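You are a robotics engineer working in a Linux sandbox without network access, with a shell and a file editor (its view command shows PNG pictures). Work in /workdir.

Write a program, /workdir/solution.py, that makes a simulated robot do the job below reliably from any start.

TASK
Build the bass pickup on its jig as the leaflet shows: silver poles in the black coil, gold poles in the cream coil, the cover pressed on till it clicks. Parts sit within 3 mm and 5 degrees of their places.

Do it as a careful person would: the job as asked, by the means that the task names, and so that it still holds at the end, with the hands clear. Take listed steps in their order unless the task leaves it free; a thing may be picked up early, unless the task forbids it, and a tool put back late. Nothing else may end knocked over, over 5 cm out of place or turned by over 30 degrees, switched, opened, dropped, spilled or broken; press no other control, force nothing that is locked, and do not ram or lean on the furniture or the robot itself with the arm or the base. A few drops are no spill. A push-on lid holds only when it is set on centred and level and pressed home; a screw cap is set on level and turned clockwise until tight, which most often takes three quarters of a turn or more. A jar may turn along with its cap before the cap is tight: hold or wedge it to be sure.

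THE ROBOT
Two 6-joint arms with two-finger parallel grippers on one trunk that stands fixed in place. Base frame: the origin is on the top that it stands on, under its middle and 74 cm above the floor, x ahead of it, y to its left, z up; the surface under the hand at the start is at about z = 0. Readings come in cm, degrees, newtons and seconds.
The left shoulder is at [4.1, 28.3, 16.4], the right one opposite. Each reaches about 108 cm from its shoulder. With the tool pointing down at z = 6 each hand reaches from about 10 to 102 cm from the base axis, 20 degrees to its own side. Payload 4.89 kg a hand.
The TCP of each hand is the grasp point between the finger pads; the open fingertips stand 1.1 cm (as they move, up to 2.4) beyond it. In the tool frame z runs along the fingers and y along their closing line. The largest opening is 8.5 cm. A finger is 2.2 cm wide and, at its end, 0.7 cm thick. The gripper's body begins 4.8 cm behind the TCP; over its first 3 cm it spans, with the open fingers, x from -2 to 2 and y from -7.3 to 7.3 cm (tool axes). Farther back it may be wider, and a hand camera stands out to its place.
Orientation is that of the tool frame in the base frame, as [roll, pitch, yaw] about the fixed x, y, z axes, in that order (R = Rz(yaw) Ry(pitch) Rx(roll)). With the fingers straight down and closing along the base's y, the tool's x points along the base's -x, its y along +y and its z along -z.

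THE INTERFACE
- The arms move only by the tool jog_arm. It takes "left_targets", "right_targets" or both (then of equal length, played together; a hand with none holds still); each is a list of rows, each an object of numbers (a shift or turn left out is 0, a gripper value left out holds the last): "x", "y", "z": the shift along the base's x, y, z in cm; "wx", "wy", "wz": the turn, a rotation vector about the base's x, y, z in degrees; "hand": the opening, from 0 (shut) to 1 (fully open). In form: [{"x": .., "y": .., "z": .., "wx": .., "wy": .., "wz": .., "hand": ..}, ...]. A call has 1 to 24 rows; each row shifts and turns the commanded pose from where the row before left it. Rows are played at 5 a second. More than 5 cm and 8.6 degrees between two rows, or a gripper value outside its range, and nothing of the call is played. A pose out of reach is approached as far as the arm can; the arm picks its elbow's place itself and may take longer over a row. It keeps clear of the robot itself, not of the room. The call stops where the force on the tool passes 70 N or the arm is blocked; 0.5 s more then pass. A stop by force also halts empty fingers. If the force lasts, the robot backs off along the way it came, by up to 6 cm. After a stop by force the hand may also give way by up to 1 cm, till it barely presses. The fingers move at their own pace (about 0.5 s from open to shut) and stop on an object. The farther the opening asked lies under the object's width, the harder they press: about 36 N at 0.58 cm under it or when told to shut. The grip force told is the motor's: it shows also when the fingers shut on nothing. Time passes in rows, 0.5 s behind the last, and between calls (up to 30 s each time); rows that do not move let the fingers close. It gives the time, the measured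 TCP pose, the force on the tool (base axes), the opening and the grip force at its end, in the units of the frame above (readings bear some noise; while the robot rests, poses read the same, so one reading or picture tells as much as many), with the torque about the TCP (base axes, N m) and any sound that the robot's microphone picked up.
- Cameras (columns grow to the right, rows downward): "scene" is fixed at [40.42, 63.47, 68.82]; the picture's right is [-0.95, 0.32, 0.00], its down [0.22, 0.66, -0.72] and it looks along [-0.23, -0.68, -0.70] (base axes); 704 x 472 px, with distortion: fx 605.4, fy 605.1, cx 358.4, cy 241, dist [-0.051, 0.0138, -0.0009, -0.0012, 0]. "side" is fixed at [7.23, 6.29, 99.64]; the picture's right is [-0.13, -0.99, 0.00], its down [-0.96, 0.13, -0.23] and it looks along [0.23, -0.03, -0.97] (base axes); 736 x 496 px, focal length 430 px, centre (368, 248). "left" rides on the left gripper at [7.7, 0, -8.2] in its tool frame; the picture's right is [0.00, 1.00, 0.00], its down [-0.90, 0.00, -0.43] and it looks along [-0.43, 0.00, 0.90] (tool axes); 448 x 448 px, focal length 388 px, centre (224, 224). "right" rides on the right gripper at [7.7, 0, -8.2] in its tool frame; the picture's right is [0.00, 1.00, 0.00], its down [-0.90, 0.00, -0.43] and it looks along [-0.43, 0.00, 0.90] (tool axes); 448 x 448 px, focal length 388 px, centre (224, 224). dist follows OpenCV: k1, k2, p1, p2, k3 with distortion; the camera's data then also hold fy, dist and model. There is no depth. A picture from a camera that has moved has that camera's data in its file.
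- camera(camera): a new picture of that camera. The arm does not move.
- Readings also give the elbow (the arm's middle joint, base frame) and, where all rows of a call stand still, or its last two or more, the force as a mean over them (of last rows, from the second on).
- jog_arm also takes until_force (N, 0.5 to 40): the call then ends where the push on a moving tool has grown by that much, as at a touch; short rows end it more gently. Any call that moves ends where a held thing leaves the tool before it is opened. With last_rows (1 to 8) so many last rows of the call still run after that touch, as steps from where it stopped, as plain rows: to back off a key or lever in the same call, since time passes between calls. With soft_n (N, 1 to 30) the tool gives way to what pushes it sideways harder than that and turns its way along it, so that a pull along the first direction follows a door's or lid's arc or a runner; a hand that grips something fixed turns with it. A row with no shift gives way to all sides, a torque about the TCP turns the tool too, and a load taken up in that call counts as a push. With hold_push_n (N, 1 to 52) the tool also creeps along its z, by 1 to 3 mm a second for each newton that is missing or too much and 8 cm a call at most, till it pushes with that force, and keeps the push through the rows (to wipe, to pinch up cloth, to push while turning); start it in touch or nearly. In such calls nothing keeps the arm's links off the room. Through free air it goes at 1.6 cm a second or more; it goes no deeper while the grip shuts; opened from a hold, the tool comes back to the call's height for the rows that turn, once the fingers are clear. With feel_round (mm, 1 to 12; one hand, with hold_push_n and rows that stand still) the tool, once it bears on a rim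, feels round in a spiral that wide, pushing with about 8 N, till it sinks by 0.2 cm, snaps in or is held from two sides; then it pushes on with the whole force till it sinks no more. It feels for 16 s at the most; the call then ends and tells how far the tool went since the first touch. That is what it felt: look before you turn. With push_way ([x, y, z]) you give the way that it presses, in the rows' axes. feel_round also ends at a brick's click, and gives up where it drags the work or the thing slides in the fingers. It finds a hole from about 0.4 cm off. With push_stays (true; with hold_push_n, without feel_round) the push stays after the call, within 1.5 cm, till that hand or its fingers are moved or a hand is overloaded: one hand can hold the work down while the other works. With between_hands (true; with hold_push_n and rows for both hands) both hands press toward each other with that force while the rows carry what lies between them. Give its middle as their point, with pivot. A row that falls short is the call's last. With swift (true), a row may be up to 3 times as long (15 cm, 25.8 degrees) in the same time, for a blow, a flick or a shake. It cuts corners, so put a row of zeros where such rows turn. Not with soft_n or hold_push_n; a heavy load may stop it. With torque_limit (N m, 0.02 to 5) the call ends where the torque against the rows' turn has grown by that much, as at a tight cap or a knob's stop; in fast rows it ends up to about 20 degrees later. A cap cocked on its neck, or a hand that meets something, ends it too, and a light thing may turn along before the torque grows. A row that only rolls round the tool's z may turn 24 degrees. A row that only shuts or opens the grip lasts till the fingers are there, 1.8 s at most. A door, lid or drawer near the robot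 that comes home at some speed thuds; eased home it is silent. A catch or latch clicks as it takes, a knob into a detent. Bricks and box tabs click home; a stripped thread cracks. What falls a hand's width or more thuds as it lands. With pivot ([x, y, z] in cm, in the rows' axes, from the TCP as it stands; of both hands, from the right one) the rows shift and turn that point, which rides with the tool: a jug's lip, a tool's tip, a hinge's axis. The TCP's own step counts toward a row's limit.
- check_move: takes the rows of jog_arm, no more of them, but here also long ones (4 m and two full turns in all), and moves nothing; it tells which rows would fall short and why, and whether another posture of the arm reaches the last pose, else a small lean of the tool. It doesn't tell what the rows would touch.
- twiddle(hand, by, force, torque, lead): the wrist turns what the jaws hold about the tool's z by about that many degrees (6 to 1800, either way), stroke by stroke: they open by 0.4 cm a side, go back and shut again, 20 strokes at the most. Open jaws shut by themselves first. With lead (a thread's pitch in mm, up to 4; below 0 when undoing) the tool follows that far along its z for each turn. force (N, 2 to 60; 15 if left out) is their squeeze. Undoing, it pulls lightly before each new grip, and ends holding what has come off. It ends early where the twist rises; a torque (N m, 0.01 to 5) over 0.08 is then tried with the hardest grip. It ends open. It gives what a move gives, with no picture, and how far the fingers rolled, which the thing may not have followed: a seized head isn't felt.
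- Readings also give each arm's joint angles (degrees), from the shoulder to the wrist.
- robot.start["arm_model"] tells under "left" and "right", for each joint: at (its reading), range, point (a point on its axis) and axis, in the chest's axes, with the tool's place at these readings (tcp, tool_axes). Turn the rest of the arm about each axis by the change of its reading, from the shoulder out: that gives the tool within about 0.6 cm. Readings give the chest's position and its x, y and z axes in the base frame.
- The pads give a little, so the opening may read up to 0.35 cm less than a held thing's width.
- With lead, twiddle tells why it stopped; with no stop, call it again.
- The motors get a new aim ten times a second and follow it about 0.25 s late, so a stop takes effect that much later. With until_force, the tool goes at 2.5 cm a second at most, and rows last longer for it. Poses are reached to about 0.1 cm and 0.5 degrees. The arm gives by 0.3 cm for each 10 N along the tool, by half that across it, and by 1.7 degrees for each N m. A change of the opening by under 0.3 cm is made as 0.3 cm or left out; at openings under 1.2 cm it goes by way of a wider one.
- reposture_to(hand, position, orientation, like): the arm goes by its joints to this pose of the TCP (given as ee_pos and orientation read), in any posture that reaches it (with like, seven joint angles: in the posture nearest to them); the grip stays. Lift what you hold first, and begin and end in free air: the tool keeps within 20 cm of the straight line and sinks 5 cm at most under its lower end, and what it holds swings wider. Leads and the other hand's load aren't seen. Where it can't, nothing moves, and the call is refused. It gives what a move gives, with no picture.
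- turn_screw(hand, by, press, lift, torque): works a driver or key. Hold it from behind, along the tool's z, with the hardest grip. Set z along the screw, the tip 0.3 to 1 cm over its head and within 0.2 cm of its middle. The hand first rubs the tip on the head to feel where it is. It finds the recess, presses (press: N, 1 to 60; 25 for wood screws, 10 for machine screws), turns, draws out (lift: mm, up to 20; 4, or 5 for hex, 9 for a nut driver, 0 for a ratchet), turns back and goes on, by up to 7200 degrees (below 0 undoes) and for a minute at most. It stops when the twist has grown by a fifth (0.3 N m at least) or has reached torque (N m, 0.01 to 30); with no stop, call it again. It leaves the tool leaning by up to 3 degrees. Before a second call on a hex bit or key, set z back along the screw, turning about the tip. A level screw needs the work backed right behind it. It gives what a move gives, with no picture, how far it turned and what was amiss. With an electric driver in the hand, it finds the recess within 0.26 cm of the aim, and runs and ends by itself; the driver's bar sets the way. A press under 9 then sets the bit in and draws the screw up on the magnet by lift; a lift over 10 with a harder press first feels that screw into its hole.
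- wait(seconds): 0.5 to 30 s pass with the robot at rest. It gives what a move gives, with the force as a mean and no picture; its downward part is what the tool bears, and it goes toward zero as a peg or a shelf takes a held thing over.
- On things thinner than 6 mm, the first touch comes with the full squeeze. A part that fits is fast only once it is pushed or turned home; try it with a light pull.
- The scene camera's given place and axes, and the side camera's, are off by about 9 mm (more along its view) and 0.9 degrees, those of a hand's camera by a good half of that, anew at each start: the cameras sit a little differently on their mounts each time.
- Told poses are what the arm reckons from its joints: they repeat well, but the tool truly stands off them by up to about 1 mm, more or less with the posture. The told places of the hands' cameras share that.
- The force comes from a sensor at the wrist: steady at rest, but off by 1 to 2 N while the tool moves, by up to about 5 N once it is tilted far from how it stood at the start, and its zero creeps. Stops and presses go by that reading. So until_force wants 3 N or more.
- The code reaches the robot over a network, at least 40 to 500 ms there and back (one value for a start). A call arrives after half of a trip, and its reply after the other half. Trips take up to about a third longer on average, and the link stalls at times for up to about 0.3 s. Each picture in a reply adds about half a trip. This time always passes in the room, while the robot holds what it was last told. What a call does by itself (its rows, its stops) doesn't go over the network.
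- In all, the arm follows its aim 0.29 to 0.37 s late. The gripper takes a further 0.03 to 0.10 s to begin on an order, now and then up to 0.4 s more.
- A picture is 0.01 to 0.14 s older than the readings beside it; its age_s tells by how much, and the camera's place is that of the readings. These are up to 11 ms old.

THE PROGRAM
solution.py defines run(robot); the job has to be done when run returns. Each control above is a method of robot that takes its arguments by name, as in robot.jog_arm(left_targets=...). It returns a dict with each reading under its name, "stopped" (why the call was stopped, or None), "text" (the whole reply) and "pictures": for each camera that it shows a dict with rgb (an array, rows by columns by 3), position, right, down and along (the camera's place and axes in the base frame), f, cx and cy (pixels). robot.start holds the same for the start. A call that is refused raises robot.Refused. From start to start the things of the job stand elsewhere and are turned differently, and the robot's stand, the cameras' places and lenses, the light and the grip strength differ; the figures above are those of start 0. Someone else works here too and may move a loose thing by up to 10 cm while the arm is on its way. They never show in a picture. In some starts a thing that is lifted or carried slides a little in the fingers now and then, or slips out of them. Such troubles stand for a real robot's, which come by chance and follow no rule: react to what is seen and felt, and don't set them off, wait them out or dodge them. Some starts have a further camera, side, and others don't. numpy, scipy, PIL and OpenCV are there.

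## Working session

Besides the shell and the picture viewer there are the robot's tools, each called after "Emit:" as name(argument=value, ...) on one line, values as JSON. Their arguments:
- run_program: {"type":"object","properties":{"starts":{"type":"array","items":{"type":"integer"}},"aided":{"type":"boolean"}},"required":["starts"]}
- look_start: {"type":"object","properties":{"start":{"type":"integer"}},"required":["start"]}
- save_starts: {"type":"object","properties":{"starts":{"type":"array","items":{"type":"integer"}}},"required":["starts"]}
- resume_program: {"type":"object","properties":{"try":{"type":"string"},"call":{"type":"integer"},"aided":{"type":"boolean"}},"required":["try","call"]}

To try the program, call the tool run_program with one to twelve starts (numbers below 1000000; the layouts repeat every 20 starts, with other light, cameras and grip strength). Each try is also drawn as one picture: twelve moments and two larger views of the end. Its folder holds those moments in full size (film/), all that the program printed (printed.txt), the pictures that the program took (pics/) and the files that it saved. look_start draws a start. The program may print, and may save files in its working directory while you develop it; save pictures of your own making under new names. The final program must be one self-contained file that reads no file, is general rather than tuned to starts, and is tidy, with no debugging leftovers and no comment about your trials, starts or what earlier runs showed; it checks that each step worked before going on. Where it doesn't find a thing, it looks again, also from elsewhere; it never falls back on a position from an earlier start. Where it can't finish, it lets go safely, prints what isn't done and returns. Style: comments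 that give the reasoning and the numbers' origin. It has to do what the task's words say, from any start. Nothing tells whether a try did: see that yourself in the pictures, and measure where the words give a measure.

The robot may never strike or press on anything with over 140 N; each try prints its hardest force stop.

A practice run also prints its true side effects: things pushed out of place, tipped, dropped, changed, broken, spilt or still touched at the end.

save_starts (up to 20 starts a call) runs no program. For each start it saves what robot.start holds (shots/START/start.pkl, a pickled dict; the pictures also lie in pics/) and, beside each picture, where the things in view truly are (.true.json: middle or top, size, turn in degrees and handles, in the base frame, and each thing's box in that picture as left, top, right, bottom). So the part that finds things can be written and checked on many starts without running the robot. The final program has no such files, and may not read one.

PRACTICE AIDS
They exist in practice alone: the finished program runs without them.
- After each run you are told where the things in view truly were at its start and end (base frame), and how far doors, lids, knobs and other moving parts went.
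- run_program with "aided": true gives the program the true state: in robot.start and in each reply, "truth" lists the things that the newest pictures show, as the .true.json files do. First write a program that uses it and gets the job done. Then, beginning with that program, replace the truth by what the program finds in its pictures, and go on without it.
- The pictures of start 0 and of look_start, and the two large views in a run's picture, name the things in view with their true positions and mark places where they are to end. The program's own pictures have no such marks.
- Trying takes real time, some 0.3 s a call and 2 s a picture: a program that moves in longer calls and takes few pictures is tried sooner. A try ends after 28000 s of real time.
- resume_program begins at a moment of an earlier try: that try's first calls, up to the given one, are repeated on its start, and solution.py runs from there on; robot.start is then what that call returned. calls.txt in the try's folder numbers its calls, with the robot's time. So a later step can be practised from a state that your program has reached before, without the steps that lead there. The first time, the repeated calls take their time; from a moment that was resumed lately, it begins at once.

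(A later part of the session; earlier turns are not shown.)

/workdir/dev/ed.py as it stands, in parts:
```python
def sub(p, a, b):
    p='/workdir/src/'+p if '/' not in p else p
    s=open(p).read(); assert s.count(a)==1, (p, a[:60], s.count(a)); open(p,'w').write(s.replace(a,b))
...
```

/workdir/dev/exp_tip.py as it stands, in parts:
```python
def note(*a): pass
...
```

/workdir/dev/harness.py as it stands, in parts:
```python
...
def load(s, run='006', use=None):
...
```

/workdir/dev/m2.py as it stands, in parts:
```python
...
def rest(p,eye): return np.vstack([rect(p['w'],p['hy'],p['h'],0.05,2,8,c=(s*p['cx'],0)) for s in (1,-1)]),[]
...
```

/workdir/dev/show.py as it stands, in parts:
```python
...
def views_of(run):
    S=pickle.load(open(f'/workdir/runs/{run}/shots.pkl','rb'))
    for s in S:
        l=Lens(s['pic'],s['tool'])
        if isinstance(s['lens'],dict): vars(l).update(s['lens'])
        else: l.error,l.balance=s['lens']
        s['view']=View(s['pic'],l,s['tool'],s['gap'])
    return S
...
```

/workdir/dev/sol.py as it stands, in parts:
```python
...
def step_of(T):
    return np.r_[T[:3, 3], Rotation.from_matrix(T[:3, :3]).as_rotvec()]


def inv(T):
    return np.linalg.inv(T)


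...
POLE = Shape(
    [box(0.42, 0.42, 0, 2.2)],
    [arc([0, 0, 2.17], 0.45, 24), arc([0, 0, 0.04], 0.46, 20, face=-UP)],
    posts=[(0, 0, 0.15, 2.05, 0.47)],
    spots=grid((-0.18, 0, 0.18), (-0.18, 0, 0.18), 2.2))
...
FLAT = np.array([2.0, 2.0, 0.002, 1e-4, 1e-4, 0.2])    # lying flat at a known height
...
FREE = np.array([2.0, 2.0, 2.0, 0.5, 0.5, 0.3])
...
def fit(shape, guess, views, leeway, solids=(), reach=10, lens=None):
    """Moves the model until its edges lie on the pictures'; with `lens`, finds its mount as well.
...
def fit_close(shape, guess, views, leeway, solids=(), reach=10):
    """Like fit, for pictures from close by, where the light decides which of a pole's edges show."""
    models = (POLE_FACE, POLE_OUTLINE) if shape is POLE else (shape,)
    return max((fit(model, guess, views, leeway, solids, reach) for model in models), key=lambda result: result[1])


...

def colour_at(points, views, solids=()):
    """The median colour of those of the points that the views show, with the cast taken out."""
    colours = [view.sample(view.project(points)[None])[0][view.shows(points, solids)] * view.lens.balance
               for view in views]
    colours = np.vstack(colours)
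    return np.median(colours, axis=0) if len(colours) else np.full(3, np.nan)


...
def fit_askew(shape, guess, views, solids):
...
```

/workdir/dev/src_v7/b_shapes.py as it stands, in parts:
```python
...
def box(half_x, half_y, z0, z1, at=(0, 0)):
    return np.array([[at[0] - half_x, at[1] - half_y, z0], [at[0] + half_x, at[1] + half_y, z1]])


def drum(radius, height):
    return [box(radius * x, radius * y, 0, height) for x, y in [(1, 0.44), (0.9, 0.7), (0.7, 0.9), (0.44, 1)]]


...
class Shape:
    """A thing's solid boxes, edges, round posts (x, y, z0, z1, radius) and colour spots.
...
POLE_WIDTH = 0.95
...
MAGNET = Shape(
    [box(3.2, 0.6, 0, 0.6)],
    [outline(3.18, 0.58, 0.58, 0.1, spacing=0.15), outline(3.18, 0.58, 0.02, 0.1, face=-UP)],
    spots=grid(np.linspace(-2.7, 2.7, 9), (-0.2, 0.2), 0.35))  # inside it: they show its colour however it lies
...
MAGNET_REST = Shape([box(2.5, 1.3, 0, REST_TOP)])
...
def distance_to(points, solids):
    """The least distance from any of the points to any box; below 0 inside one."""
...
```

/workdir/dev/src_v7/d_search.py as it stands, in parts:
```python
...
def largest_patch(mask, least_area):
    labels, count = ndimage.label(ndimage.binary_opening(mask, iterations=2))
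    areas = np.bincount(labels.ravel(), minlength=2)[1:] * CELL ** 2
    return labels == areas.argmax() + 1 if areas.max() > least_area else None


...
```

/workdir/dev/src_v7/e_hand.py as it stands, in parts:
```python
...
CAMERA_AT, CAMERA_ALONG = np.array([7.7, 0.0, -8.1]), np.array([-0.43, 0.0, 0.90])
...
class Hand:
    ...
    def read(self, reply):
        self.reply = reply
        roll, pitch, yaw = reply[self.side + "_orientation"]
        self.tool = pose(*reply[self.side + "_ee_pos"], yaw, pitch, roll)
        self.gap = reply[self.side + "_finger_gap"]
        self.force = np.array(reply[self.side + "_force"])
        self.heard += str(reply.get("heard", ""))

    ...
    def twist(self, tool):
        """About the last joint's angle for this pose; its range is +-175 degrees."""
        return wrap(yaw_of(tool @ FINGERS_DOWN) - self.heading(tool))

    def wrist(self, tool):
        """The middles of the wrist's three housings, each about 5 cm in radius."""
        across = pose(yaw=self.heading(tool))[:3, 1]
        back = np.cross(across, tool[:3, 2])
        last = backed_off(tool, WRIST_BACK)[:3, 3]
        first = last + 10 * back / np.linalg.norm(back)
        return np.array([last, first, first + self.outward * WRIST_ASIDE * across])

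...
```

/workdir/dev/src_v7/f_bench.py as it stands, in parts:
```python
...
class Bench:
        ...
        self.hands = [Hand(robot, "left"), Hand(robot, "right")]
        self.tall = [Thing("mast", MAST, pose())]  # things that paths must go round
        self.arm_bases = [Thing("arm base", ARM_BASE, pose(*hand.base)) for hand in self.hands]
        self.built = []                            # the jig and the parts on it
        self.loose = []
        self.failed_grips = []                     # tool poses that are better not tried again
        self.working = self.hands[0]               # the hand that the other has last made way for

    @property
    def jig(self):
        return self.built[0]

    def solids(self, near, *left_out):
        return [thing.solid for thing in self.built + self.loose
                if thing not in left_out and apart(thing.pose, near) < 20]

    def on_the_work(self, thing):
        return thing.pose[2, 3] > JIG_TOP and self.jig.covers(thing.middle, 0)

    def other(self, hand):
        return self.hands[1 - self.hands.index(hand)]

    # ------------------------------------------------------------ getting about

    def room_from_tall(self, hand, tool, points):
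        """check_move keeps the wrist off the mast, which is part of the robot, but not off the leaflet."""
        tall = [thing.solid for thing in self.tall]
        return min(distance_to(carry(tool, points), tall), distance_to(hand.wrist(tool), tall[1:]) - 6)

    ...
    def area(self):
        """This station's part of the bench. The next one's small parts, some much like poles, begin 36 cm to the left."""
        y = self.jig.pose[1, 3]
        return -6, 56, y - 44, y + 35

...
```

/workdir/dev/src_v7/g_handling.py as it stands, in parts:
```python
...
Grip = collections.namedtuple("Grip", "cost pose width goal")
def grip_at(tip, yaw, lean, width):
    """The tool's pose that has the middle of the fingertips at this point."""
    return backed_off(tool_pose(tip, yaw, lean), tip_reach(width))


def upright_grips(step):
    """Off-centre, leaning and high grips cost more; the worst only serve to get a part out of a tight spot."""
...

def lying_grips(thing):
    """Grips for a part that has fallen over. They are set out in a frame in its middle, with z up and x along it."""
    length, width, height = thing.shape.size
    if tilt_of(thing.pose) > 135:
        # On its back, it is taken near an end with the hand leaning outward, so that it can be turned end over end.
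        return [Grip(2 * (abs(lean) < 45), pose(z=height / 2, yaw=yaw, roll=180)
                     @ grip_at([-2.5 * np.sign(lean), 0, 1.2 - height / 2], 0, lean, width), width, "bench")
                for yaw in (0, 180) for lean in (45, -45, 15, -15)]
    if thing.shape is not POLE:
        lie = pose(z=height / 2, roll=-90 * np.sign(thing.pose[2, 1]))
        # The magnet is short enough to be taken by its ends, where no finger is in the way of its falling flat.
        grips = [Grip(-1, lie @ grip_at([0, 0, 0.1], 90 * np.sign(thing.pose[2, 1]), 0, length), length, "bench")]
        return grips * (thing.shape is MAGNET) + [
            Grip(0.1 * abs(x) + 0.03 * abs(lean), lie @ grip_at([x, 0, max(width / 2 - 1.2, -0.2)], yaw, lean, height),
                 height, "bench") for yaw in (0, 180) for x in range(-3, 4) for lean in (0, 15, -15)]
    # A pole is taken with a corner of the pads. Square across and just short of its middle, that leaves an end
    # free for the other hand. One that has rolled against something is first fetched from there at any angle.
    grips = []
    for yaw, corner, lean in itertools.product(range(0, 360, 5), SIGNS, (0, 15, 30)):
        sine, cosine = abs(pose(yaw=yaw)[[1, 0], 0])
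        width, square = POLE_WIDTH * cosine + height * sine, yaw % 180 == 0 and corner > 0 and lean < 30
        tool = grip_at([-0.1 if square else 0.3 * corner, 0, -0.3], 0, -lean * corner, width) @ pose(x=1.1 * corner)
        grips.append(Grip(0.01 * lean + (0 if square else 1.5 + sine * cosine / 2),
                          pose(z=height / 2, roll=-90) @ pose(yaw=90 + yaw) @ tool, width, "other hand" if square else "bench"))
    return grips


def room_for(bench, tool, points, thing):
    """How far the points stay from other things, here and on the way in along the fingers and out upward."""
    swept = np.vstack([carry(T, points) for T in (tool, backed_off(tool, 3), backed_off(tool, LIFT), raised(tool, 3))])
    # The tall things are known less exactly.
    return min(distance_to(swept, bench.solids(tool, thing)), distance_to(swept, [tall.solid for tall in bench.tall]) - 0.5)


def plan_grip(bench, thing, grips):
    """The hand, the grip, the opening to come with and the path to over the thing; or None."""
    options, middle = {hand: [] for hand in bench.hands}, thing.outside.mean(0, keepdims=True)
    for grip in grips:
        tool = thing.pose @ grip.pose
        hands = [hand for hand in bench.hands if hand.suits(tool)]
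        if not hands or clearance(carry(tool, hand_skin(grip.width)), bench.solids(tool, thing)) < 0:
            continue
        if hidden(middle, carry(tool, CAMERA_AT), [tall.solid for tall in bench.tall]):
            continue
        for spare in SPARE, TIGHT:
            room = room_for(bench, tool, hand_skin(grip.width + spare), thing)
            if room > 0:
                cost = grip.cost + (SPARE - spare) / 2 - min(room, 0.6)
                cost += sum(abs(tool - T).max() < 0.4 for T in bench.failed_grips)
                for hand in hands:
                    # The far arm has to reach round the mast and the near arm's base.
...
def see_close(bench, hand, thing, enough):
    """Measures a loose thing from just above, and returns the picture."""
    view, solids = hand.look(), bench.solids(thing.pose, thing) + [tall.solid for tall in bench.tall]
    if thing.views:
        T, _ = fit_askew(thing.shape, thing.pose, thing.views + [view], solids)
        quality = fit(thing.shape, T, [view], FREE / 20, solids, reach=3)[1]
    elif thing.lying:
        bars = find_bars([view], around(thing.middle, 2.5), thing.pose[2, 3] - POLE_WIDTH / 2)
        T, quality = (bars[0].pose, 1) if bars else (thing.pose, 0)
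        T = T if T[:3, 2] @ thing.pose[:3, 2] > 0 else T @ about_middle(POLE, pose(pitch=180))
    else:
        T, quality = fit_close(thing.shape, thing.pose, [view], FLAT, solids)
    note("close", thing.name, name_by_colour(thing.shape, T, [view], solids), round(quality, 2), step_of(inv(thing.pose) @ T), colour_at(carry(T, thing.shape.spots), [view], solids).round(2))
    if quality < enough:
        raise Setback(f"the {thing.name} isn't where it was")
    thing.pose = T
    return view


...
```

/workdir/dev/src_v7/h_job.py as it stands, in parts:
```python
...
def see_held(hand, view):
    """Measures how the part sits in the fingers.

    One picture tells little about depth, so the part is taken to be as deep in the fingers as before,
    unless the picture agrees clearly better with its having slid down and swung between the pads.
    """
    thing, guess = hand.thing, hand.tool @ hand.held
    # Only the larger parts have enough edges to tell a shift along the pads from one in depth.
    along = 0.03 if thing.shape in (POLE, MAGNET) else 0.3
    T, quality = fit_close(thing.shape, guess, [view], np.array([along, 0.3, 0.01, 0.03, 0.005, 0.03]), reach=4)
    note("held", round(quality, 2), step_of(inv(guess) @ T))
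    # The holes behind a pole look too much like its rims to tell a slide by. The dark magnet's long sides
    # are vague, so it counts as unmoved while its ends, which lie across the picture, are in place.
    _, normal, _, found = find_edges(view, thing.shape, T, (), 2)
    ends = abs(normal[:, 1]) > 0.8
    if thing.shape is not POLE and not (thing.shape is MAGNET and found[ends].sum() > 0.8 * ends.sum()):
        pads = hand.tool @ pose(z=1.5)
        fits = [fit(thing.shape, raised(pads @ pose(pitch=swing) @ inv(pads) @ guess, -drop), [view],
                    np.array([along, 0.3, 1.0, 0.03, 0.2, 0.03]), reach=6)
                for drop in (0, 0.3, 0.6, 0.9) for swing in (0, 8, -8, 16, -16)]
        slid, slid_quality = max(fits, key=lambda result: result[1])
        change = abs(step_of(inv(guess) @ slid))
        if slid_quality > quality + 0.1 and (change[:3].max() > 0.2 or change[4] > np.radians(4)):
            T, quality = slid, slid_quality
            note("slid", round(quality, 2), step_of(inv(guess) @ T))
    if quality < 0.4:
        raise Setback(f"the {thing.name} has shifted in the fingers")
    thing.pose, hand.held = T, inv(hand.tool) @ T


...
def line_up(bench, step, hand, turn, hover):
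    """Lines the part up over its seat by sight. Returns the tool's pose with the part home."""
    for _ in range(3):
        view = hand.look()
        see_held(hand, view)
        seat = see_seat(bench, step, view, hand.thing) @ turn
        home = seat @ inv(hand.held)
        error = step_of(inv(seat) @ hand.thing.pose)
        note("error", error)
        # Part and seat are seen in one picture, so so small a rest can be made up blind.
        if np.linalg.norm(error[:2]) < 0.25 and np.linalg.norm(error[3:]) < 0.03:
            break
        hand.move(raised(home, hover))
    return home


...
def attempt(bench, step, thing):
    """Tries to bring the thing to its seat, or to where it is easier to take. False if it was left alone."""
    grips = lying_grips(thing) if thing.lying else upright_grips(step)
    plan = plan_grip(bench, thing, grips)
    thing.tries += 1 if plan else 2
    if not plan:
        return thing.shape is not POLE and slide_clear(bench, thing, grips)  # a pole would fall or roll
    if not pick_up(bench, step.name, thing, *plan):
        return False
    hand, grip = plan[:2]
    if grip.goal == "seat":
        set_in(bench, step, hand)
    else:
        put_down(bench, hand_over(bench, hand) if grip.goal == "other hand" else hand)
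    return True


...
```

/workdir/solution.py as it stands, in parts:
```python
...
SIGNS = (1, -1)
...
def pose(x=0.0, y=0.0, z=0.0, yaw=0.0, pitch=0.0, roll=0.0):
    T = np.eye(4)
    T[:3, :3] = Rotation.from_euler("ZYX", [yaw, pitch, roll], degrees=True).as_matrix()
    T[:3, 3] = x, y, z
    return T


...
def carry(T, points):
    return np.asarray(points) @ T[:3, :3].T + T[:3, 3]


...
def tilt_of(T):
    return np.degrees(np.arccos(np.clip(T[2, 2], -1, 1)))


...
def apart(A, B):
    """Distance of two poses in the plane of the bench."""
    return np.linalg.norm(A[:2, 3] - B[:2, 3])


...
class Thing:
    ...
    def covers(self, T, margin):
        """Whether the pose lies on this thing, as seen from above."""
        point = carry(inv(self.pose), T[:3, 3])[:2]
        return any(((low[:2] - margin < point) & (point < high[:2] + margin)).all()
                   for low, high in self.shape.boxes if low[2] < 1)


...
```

```bash
cd /workdir; python3 - <<'E'
import sys; sys.path.insert(0,'dev')
from ed import sub
sub('g_handling.py','''    if thing.views:
        T, _ = fit_askew(thing.shape, thing.pose, thing.views + [view], solids)
        quality = fit(thing.shape, T, [view], FREE / 20, solids, reach=3)[1]
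    elif thing.lying:
''','''    if thing.lying and thing.shape is POLE:
''')
sub('g_handling.py','''        T, quality = fit_close(thing.shape, thing.pose, [view], FLAT, solids)
''','''        T, _ = (fit_askew(thing.shape, thing.pose, thing.views + [view], solids) if thing.views
                else fit_close(thing.shape, thing.pose, [view], FLAT, solids))
        # Arm and camera mount together err by up to 2 mm, several pixels from here: that mustn't count against it.
        _, quality = fit_close(thing.shape, T, [view], FREE / 20, solids, reach=3)
''')
sub('h_job.py','''            T, quality = slid, slid_quality
            note("slid", round(quality, 2), step_of(inv(guess) @ T))
''','''            T = slid
            note("slid", round(slid_quality, 2), step_of(inv(guess) @ T))
        quality = max(quality, slid_quality)
''')
E
python3 - <<'E'
import glob,json,re
import numpy as np
pts=[]
for f in glob.glob('/workdir/shots/*/pics/*.true.json'):
    d=json.load(open(f))
    d=d if isinstance(d,list) else d.get('things',d)
    for t in d:
        if any(k in t['name'] for k in('pole piece','coil','bass cover','base plate','bar magnet')):
            p=t.get('middle') or t.get('top'); pts.append((p[0],p[1],t['name'],f.split('/')[3]))
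pts=sorted(set(pts))
print(pts[:6],pts[-3:]); pts.sort(key=lambda p:p[1]); print(pts[:3],pts[-3:])
E
grep -h " held " runs/030_*/notes.txt | awk '{print $3}' | sort -n | head -12 | tr '\n' ' '; grep -c slid runs/030_*/notes.txt | tr '\n' ' '
```

```text
0.41 0.42 0.43 0.5 0.59 0.63 0.64 0.66 0.68 0.69 0.69 0.7 runs/030_start130/notes.txt:1 runs/030_start131/notes.txt:0 runs/030_start133/notes.txt:1 runs/030_start134/notes.txt:0 runs/030_start136/notes.txt:0 runs/030_start137/notes.txt:0 runs/030_start138/notes.txt:0 runs/030_start139/notes.txt:0 runs/030_start140/notes.txt:0 runs/030_start141/notes.txt:0 runs/030_start142/notes.txt:0 runs/030_start143/notes.txt:0 Traceback (most recent call last):
  File "<stdin>", line 9, in <module>
TypeError: 'NoneType' object is not subscriptable
```

View /workdir/start0/pics/000_side.png

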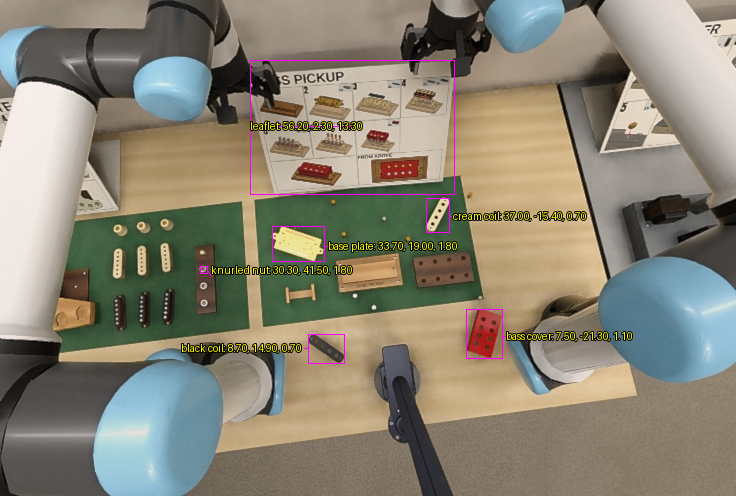

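```bash
cd /workdir; python3 - <<'E'
import sys; sys.path.insert(0,'dev')
from ed import sub
sub('f_bench.py','return -6, 56, y - 44, y + 35','return -8, 56, y - 44, y + 35')
E
for f in runs/030_*/notes.txt; do awk -v f=$f '/=====/{s=$3" "$4} / held /{ if ($3<0.66) {print f, s, $0; p=4}} p>0&&!/ held /{print "      ",$0; p--}' $f; done | cut -c1-140 | grep -v -E "jig|base"
```

```text
runs/030_start130/notes.txt plate  #22 held 0.41 [0.12 0.09 0.00 | 1.4 0.0 0.9]
       #22 slid 0.88 [-0.12 0.00 -0.29 | 0.0 7.6 -0.1]
       #22 error [-0.01 -0.02 1.44 | -0.1 7.1 0.0]
runs/030_start131/notes.txt magnet  #30 held 0.59 [0.01 -0.03 -0.00 | 0.0 0.0 0.4]
       #30 error [0.02 -0.02 0.93 | -0.0 0.0 0.3]
       #30 set -0.06 let go 0.0 [-0.8  1.2  8.1]
runs/030_start133/notes.txt black coil #35 held 0.5 [0.04 -0.05 0.00 | 0.0 -0.0 -0.8]
       #35 slid 0.87 [0.04 -0.01 -0.33 | 0.0 3.9 0.0]
       #35 error [0.09 0.09 1.12 | -0.0 3.9 0.1]
runs/030_start133/notes.txt gold pole #81 held 0.43 [0.00 -0.05 0.00 | 0.1 0.0 0.0]
       #81 error [-0.00 -0.07 2.57 | 0.4 -0.1 -0.2]
       #81 set -0.07 let go 0.44 [-1.5  1.4  8.1]
runs/030_start133/notes.txt gold pole #97 held 0.42 [-0.01 -0.07 -0.00 | 0.1 -0.0 0.0]
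       #97 error [0.02 -0.15 2.70 | -0.2 -0.2 -0.4]
       #97 set -0.16 let go 0.42 [-1.1  1.4  8.9]
runs/030_start138/notes.txt magnet  #40 held 0.64 [0.01 -0.02 -0.00 | -0.0 0.0 0.2]
       #40 error [-0.01 -0.06 0.92 | -0.1 0.2 0.0]
       #40 set -0.09 let go 0.0 [-1.   1.3  9. ]
runs/030_start139/notes.txt cover  #86 held 0.63 [0.01 0.07 0.01 | 0.6 -0.4 0.1]
       #86 error [0.09 0.13 2.87 | 0.5 -0.3 0.3]
       #86 set 0.06 let go 0.0 [0.9 0.3 7.8]
```

```bash
cd /workdir; python3 - <<'E'
import sys; sys.path.insert(0,'dev')
from ed import sub
sub('c_vision.py','''def colour_at(''','''def agreement_close(shape, T, view, solids=()):
    """Like agreement, from close by: there the 2 mm that arm and mount may err by together are several pixels."""
    return fit_close(shape, T, [view], FREE / 20, solids, reach=3)[1]


def colour_at(''')
sub('g_handling.py','''        # Arm and camera mount together err by up to 2 mm, several pixels from here: that mustn't count against it.
        _, quality = fit_close(thing.shape, T, [view], FREE / 20, solids, reach=3)
''','''        quality = agreement_close(thing.shape, T, view, solids)
''')
sub('h_job.py','''        quality = max(quality, slid_quality)
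    if quality < 0.4:
''','''    note("agrees", round(agreement_close(thing.shape, T, view), 2))
    if agreement_close(thing.shape, T, view) < 0.4:
''')
E
bash dev/build.sh dev/debug.py; cat > dev/t41.py <<'E'
import sys, glob, re, collections
sys.path.insert(0,'/workdir/dev')
from show import *
import sol
out=collections.defaultdict(list)
for d in sorted(glob.glob('/workdir/runs/030_*')):
    run=d.split('/')[-1]; S=views_of(run); step=None
    for l in open(d+'/notes.txt'):
        if '=====' in l: step=l.split()[-1]
        m=re.match(r'#(\d+) held (\d\.\d+) \[',l)
        if not m: continue
        s=S[int(m[1])]
        f=max(s['fits'][:2],key=lambda f:f['q']) if step=='pole' else s['fits'][0]
        shape=sol.POLE if step=='pole' else getattr(sol,f['shape'])
        out[step].append((round(float(f['q']),2),round(float(agreement_close(shape,f['T'],s['view'])),2)))
for k,v in out.items(): print(k,len(v),sorted(v)[:6], 'least new',sorted(x[1] for x in v)[:5])
E
cd dev; python3 t41.py
```

```text
plate 13 [(0.41, 0.45), (0.83, 0.86), (0.86, 0.86), (0.86, 0.87), (0.88, 0.88), (0.88, 0.88)] least new [0.45, 0.86, 0.86, 0.87, 0.88]
magnet 12 [(0.59, 0.62), (0.64, 0.64), (0.66, 0.73), (0.71, 0.72), (0.75, 0.75), (0.77, 0.77)] least new [0.62, 0.64, 0.72, 0.73, 0.75]
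coil 25 [(0.5, 0.53), (0.7, 0.74), (0.75, 0.75), (0.75, 0.77), (0.76, 0.77), (0.78, 0.81)] least new [0.53, 0.74, 0.75, 0.77, 0.77]
pole 96 [(0.42, 0.93), (0.43, 1.0), (0.69, 0.82), (0.69, 0.86), (0.71, 0.79), (0.75, 0.83)] least new [0.79, 0.8, 0.81, 0.81, 0.82]
cover 11 [(0.63, 0.82), (0.69, 0.77), (0.72, 0.71), (0.73, 0.79), (0.75, 0.78), (0.78, 0.77)] least new [0.71, 0.77, 0.77, 0.78, 0.78]
```

```bash
cd /workdir; cat dev/final.sh; bash dev/final.sh; awk 'length>120{print FILENAME":"FNR": "length}' src/*.py | wc -l; grep -n "" src/*.py | awk -F: '{l=$0; sub(/^[^:]*:[^:]*:/,"",l); if (length(l)>120 && l !~ /^ *note\(/) print $1":"$2":"l}'
```

```text
#!/bin/bash
# the final file: the source without its note(...) lines
cd /workdir; cat src/*.py | grep -v '^ *note(' > solution.py; python3 -m py_compile solution.py; grep -n "note" solution.py; awk 'length>120{print FILENAME": "FNR": "length}' solution.py; python3 -m pyflakes solution.py 2>/dev/null; wc -l solution.py
solution.py: 234: 121
solution.py: 895: 121
solution.py: 1154: 122
solution.py: 1200: 124
solution.py: 1283: 128
solution.py: 1291: 124
1741 solution.py
10
src/b_shapes.py:161:MAST = Shape(drum(5.0, 4.2) + [box(3.5, 3.5, 0, 8.4), box(9.3, 2.7, 8.4, 10.7, (-2, 0)), box(9.0, 2.5, 10, 60, (-7, 0))])
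src/e_hand.py:94:        return abs(self.twist(tool)) < 160 and np.linalg.norm(wrist[0, :2] - self.base) > 24.5 and wrist[:, 2].min() > 12
src/f_bench.py:129:        """This station's part of the bench. The next one's small parts, some much like poles, begin 36 cm to the left."""
src/f_bench.py:175:                self.loose = [rest for rest in self.loose if not (rest.shape is MAGNET_REST and rest.covers(thing.pose, 0))]
src/g_handling.py:63:                          pose(z=height / 2, roll=-90) @ pose(yaw=90 + yaw) @ tool, width, "other hand" if square else "bench"))
src/g_handling.py:71:    return min(distance_to(swept, bench.solids(tool, thing)), distance_to(swept, [tall.solid for tall in bench.tall]) - 0.5)
```

```bash
cd /workdir; python3 - <<'E'
import sys; sys.path.insert(0,'dev')
from ed import sub
sub('b_shapes.py','''MAST = Shape(drum(5.0, 4.2) + [box(3.5, 3.5, 0, 8.4), box(9.3, 2.7, 8.4, 10.7, (-2, 0)), box(9.0, 2.5, 10, 60, (-7, 0))])''',
'''MAST = Shape(
    drum(5.0, 4.2) + [box(3.5, 3.5, 0, 8.4), box(9.3, 2.7, 8.4, 10.7, (-2, 0)), box(9.0, 2.5, 10, 60, (-7, 0))])''')
sub('e_hand.py','''        return abs(self.twist(tool)) < 160 and np.linalg.norm(wrist[0, :2] - self.base) > 24.5 and wrist[:, 2].min() > 12
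''','''        from_base = np.linalg.norm(wrist[0, :2] - self.base)
        return abs(self.twist(tool)) < 160 and from_base > 24.5 and wrist[:, 2].min() > 12
''')
sub('f_bench.py','''"""This station's part of the bench. The next one's small parts, some much like poles, begin 36 cm to the left."""''',
'''"""This station's part of the bench. The next one's pole-like small parts begin 36 cm left of the jig."""''')
sub('f_bench.py','''                self.loose = [rest for rest in self.loose if not (rest.shape is MAGNET_REST and rest.covers(thing.pose, 0))]
''','''                self.loose = [other for other in self.loose
                              if not (other.shape is MAGNET_REST and other.covers(thing.pose, 0))]
''')
sub('f_bench.py','''    def solids(self, near, *left_out):
        return [thing.solid for thing in self.built + self.loose
                if thing not in left_out and apart(thing.pose, near) < 20]
''','''    @property
    def tall_solids(self):
        return [thing.solid for thing in self.tall]

    def solids(self, near, left_out):
        return [thing.solid for thing in self.built + self.loose
                if thing is not left_out and apart(thing.pose, near) < 20]
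''')
sub('f_bench.py','''        tall = [thing.solid for thing in self.tall]
        return min(''','''        tall = self.tall_solids
        return min(''')
sub('g_handling.py','''    return min(distance_to(swept, bench.solids(tool, thing)), distance_to(swept, [tall.solid for tall in bench.tall]) - 0.5)''',
'''    return min(distance_to(swept, bench.solids(tool, thing)), distance_to(swept, bench.tall_solids) - 0.5)''')
sub('g_handling.py','carry(tool, CAMERA_AT), [tall.solid for tall in bench.tall]):','carry(tool, CAMERA_AT), bench.tall_solids):')
sub('g_handling.py','bench.solids(thing.pose, thing) + [tall.solid for tall in bench.tall]','bench.solids(thing.pose, thing) + bench.tall_solids')
s=open('src/g_handling.py').read()
a=s.index('def lying_grips'); b=s.index('def room_for')
s=s[:a]+'''def overturned_grips(thing):
    """A part on its back is taken near an end with the hand leaning outward, so that it can be turned end over end."""
    _, width, height = thing.shape.size
    return [Grip(2 * (abs(lean) < 45), pose(z=height / 2, yaw=yaw, roll=180)
                 @ grip_at([-2.5 * np.sign(lean), 0, 1.2 - height / 2], 0, lean, width), width, "bench")
            for yaw in (0, 180) for lean in (45, -45, 15, -15)]


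def on_edge_grips(thing):
    """A part on its side is taken by the upper 1.2 cm of its faces, or as much of them as there is."""
    length, width, height = thing.shape.size
    side = np.sign(thing.pose[2, 1])
    lie = pose(z=height / 2, roll=-90 * side)  # in the part's middle, with z up and x along it
    tip = max(width / 2 - 1.2, -0.2)
    grips = [Grip(0.1 * abs(x) + 0.03 * abs(lean), lie @ grip_at([x, 0, tip], yaw, lean, height), height, "bench")
             for yaw in (0, 180) for x in range(-3, 4) for lean in (0, 15, -15)]
    if thing.shape is MAGNET:  # it can be taken by its ends, and then no finger is in the way of its falling flat
        grips.append(Grip(-1, lie @ grip_at([0, 0, 0.1], 90 * side, 0, length), length, "bench"))
    return grips


def lying_pole_grips():
    """A lying pole is taken with a corner of the pads.

    Square across and just short of its middle, that leaves an end free for the other hand. One that has
    rolled against something is first fetched from there at any angle.
    """
    length = POLE.size[2]
    lie, grips = pose(z=length / 2, roll=-90), []
    for yaw, corner, lean in itertools.product(range(0, 360, 5), SIGNS, (0, 15, 30)):
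        sine, cosine = abs(pose(yaw=yaw)[[1, 0], 0])
        width, square = POLE_WIDTH * cosine + length * sine, yaw % 180 == 0 and corner > 0 and lean < 30
        tool = grip_at([-0.1 if square else 0.3 * corner, 0, -0.3], 0, -lean * corner, width) @ pose(x=1.1 * corner)
        grips.append(Grip(0.01 * lean + (0 if square else 1.5 + sine * cosine / 2),
                          lie @ pose(yaw=90 + yaw) @ tool, width, "other hand" if square else "bench"))
    return grips


def grips_for(step, thing):
    if not thing.lying:
        return upright_grips(step)
    if thing.shape is POLE:
        return lying_pole_grips()
    return overturned_grips(thing) if tilt_of(thing.pose) > 135 else on_edge_grips(thing)


'''+s[b:]
open('src/g_handling.py','w').write(s)
sub('h_job.py','    grips = lying_grips(thing) if thing.lying else upright_grips(step)\n','    grips = grips_for(step, thing)\n')
sub('h_job.py','# Part and seat are seen in one picture, so so small a rest can be made up blind.','# Part and seat are seen in one picture, so an error as small as this can be made up blind.')
E
grep -n "\.solids(" src/*.py dev/{debug,flip,drops,drops2,edge,slides,rail}.py | cut -c1-170; bash dev/final.sh; python3 - <<'E'
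import ast,re,collections
src=open('/workdir/solution.py').read(); t=ast.parse(src)
names=collections.Counter(re.findall(r'[A-Za-z_]\w*',re.sub(r'#.*','',src)))
defs=set()
for n in ast.walk(t):
    if isinstance(n,(ast.FunctionDef,ast.ClassDef)): defs.add(n.name)
    if isinstance(n,ast.Name) and isinstance(n.ctx,ast.Store): defs.add(n.id)
    if isinstance(n,ast.Attribute) and isinstance(n.ctx,ast.Store): defs.add(n.attr)
    if isinstance(n,ast.alias): defs.add((n.asname or n.name).split('.')[0])
print('once:',[d for d in defs if names[d]<2])
# locals and arguments that are never read
for f in ast.walk(t):
    if isinstance(f,ast.FunctionDef):
        st={n.id for n in ast.walk(f) if isinstance(n,ast.Name) and isinstance(n.ctx,ast.Store)}|{a.arg for a in f.args.args}
        ld={n.id for n in ast.walk(f) if isinstance(n,ast.Name) and isinstance(n.ctx,ast.Load)}
        u=st-ld-{'_','self'}
        if u: print(f.name,u)
E
```

```text
src/g_handling.py:90:    return min(distance_to(swept, bench.solids(tool, thing)), distance_to(swept, bench.tall_solids) - 0.5)
src/g_handling.py:99:        if not hands or clearance(carry(tool, hand_skin(grip.width)), bench.solids(tool, thing)) < 0:
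src/g_handling.py:129:    view, solids = hand.look(), bench.solids(thing.pose, thing) + bench.tall_solids
src/g_handling.py:189:    solids = bench.solids(thing.pose, thing) + [other.solid for other in bench.tall + bench.arm_bases]
1767 solution.py
once: ['run']
largest_patch {'count'}
```

```bash
cd /workdir; python3 - <<'E'
import sys; sys.path.insert(0,'dev')
from ed import sub
sub('d_search.py','labels, count = ndimage.label','labels, _ = ndimage.label')
E
rm -rf dev/src_v7; cp -r src dev/src_v7; bash dev/build.sh dev/debug.py
```

```text
(no output)
```

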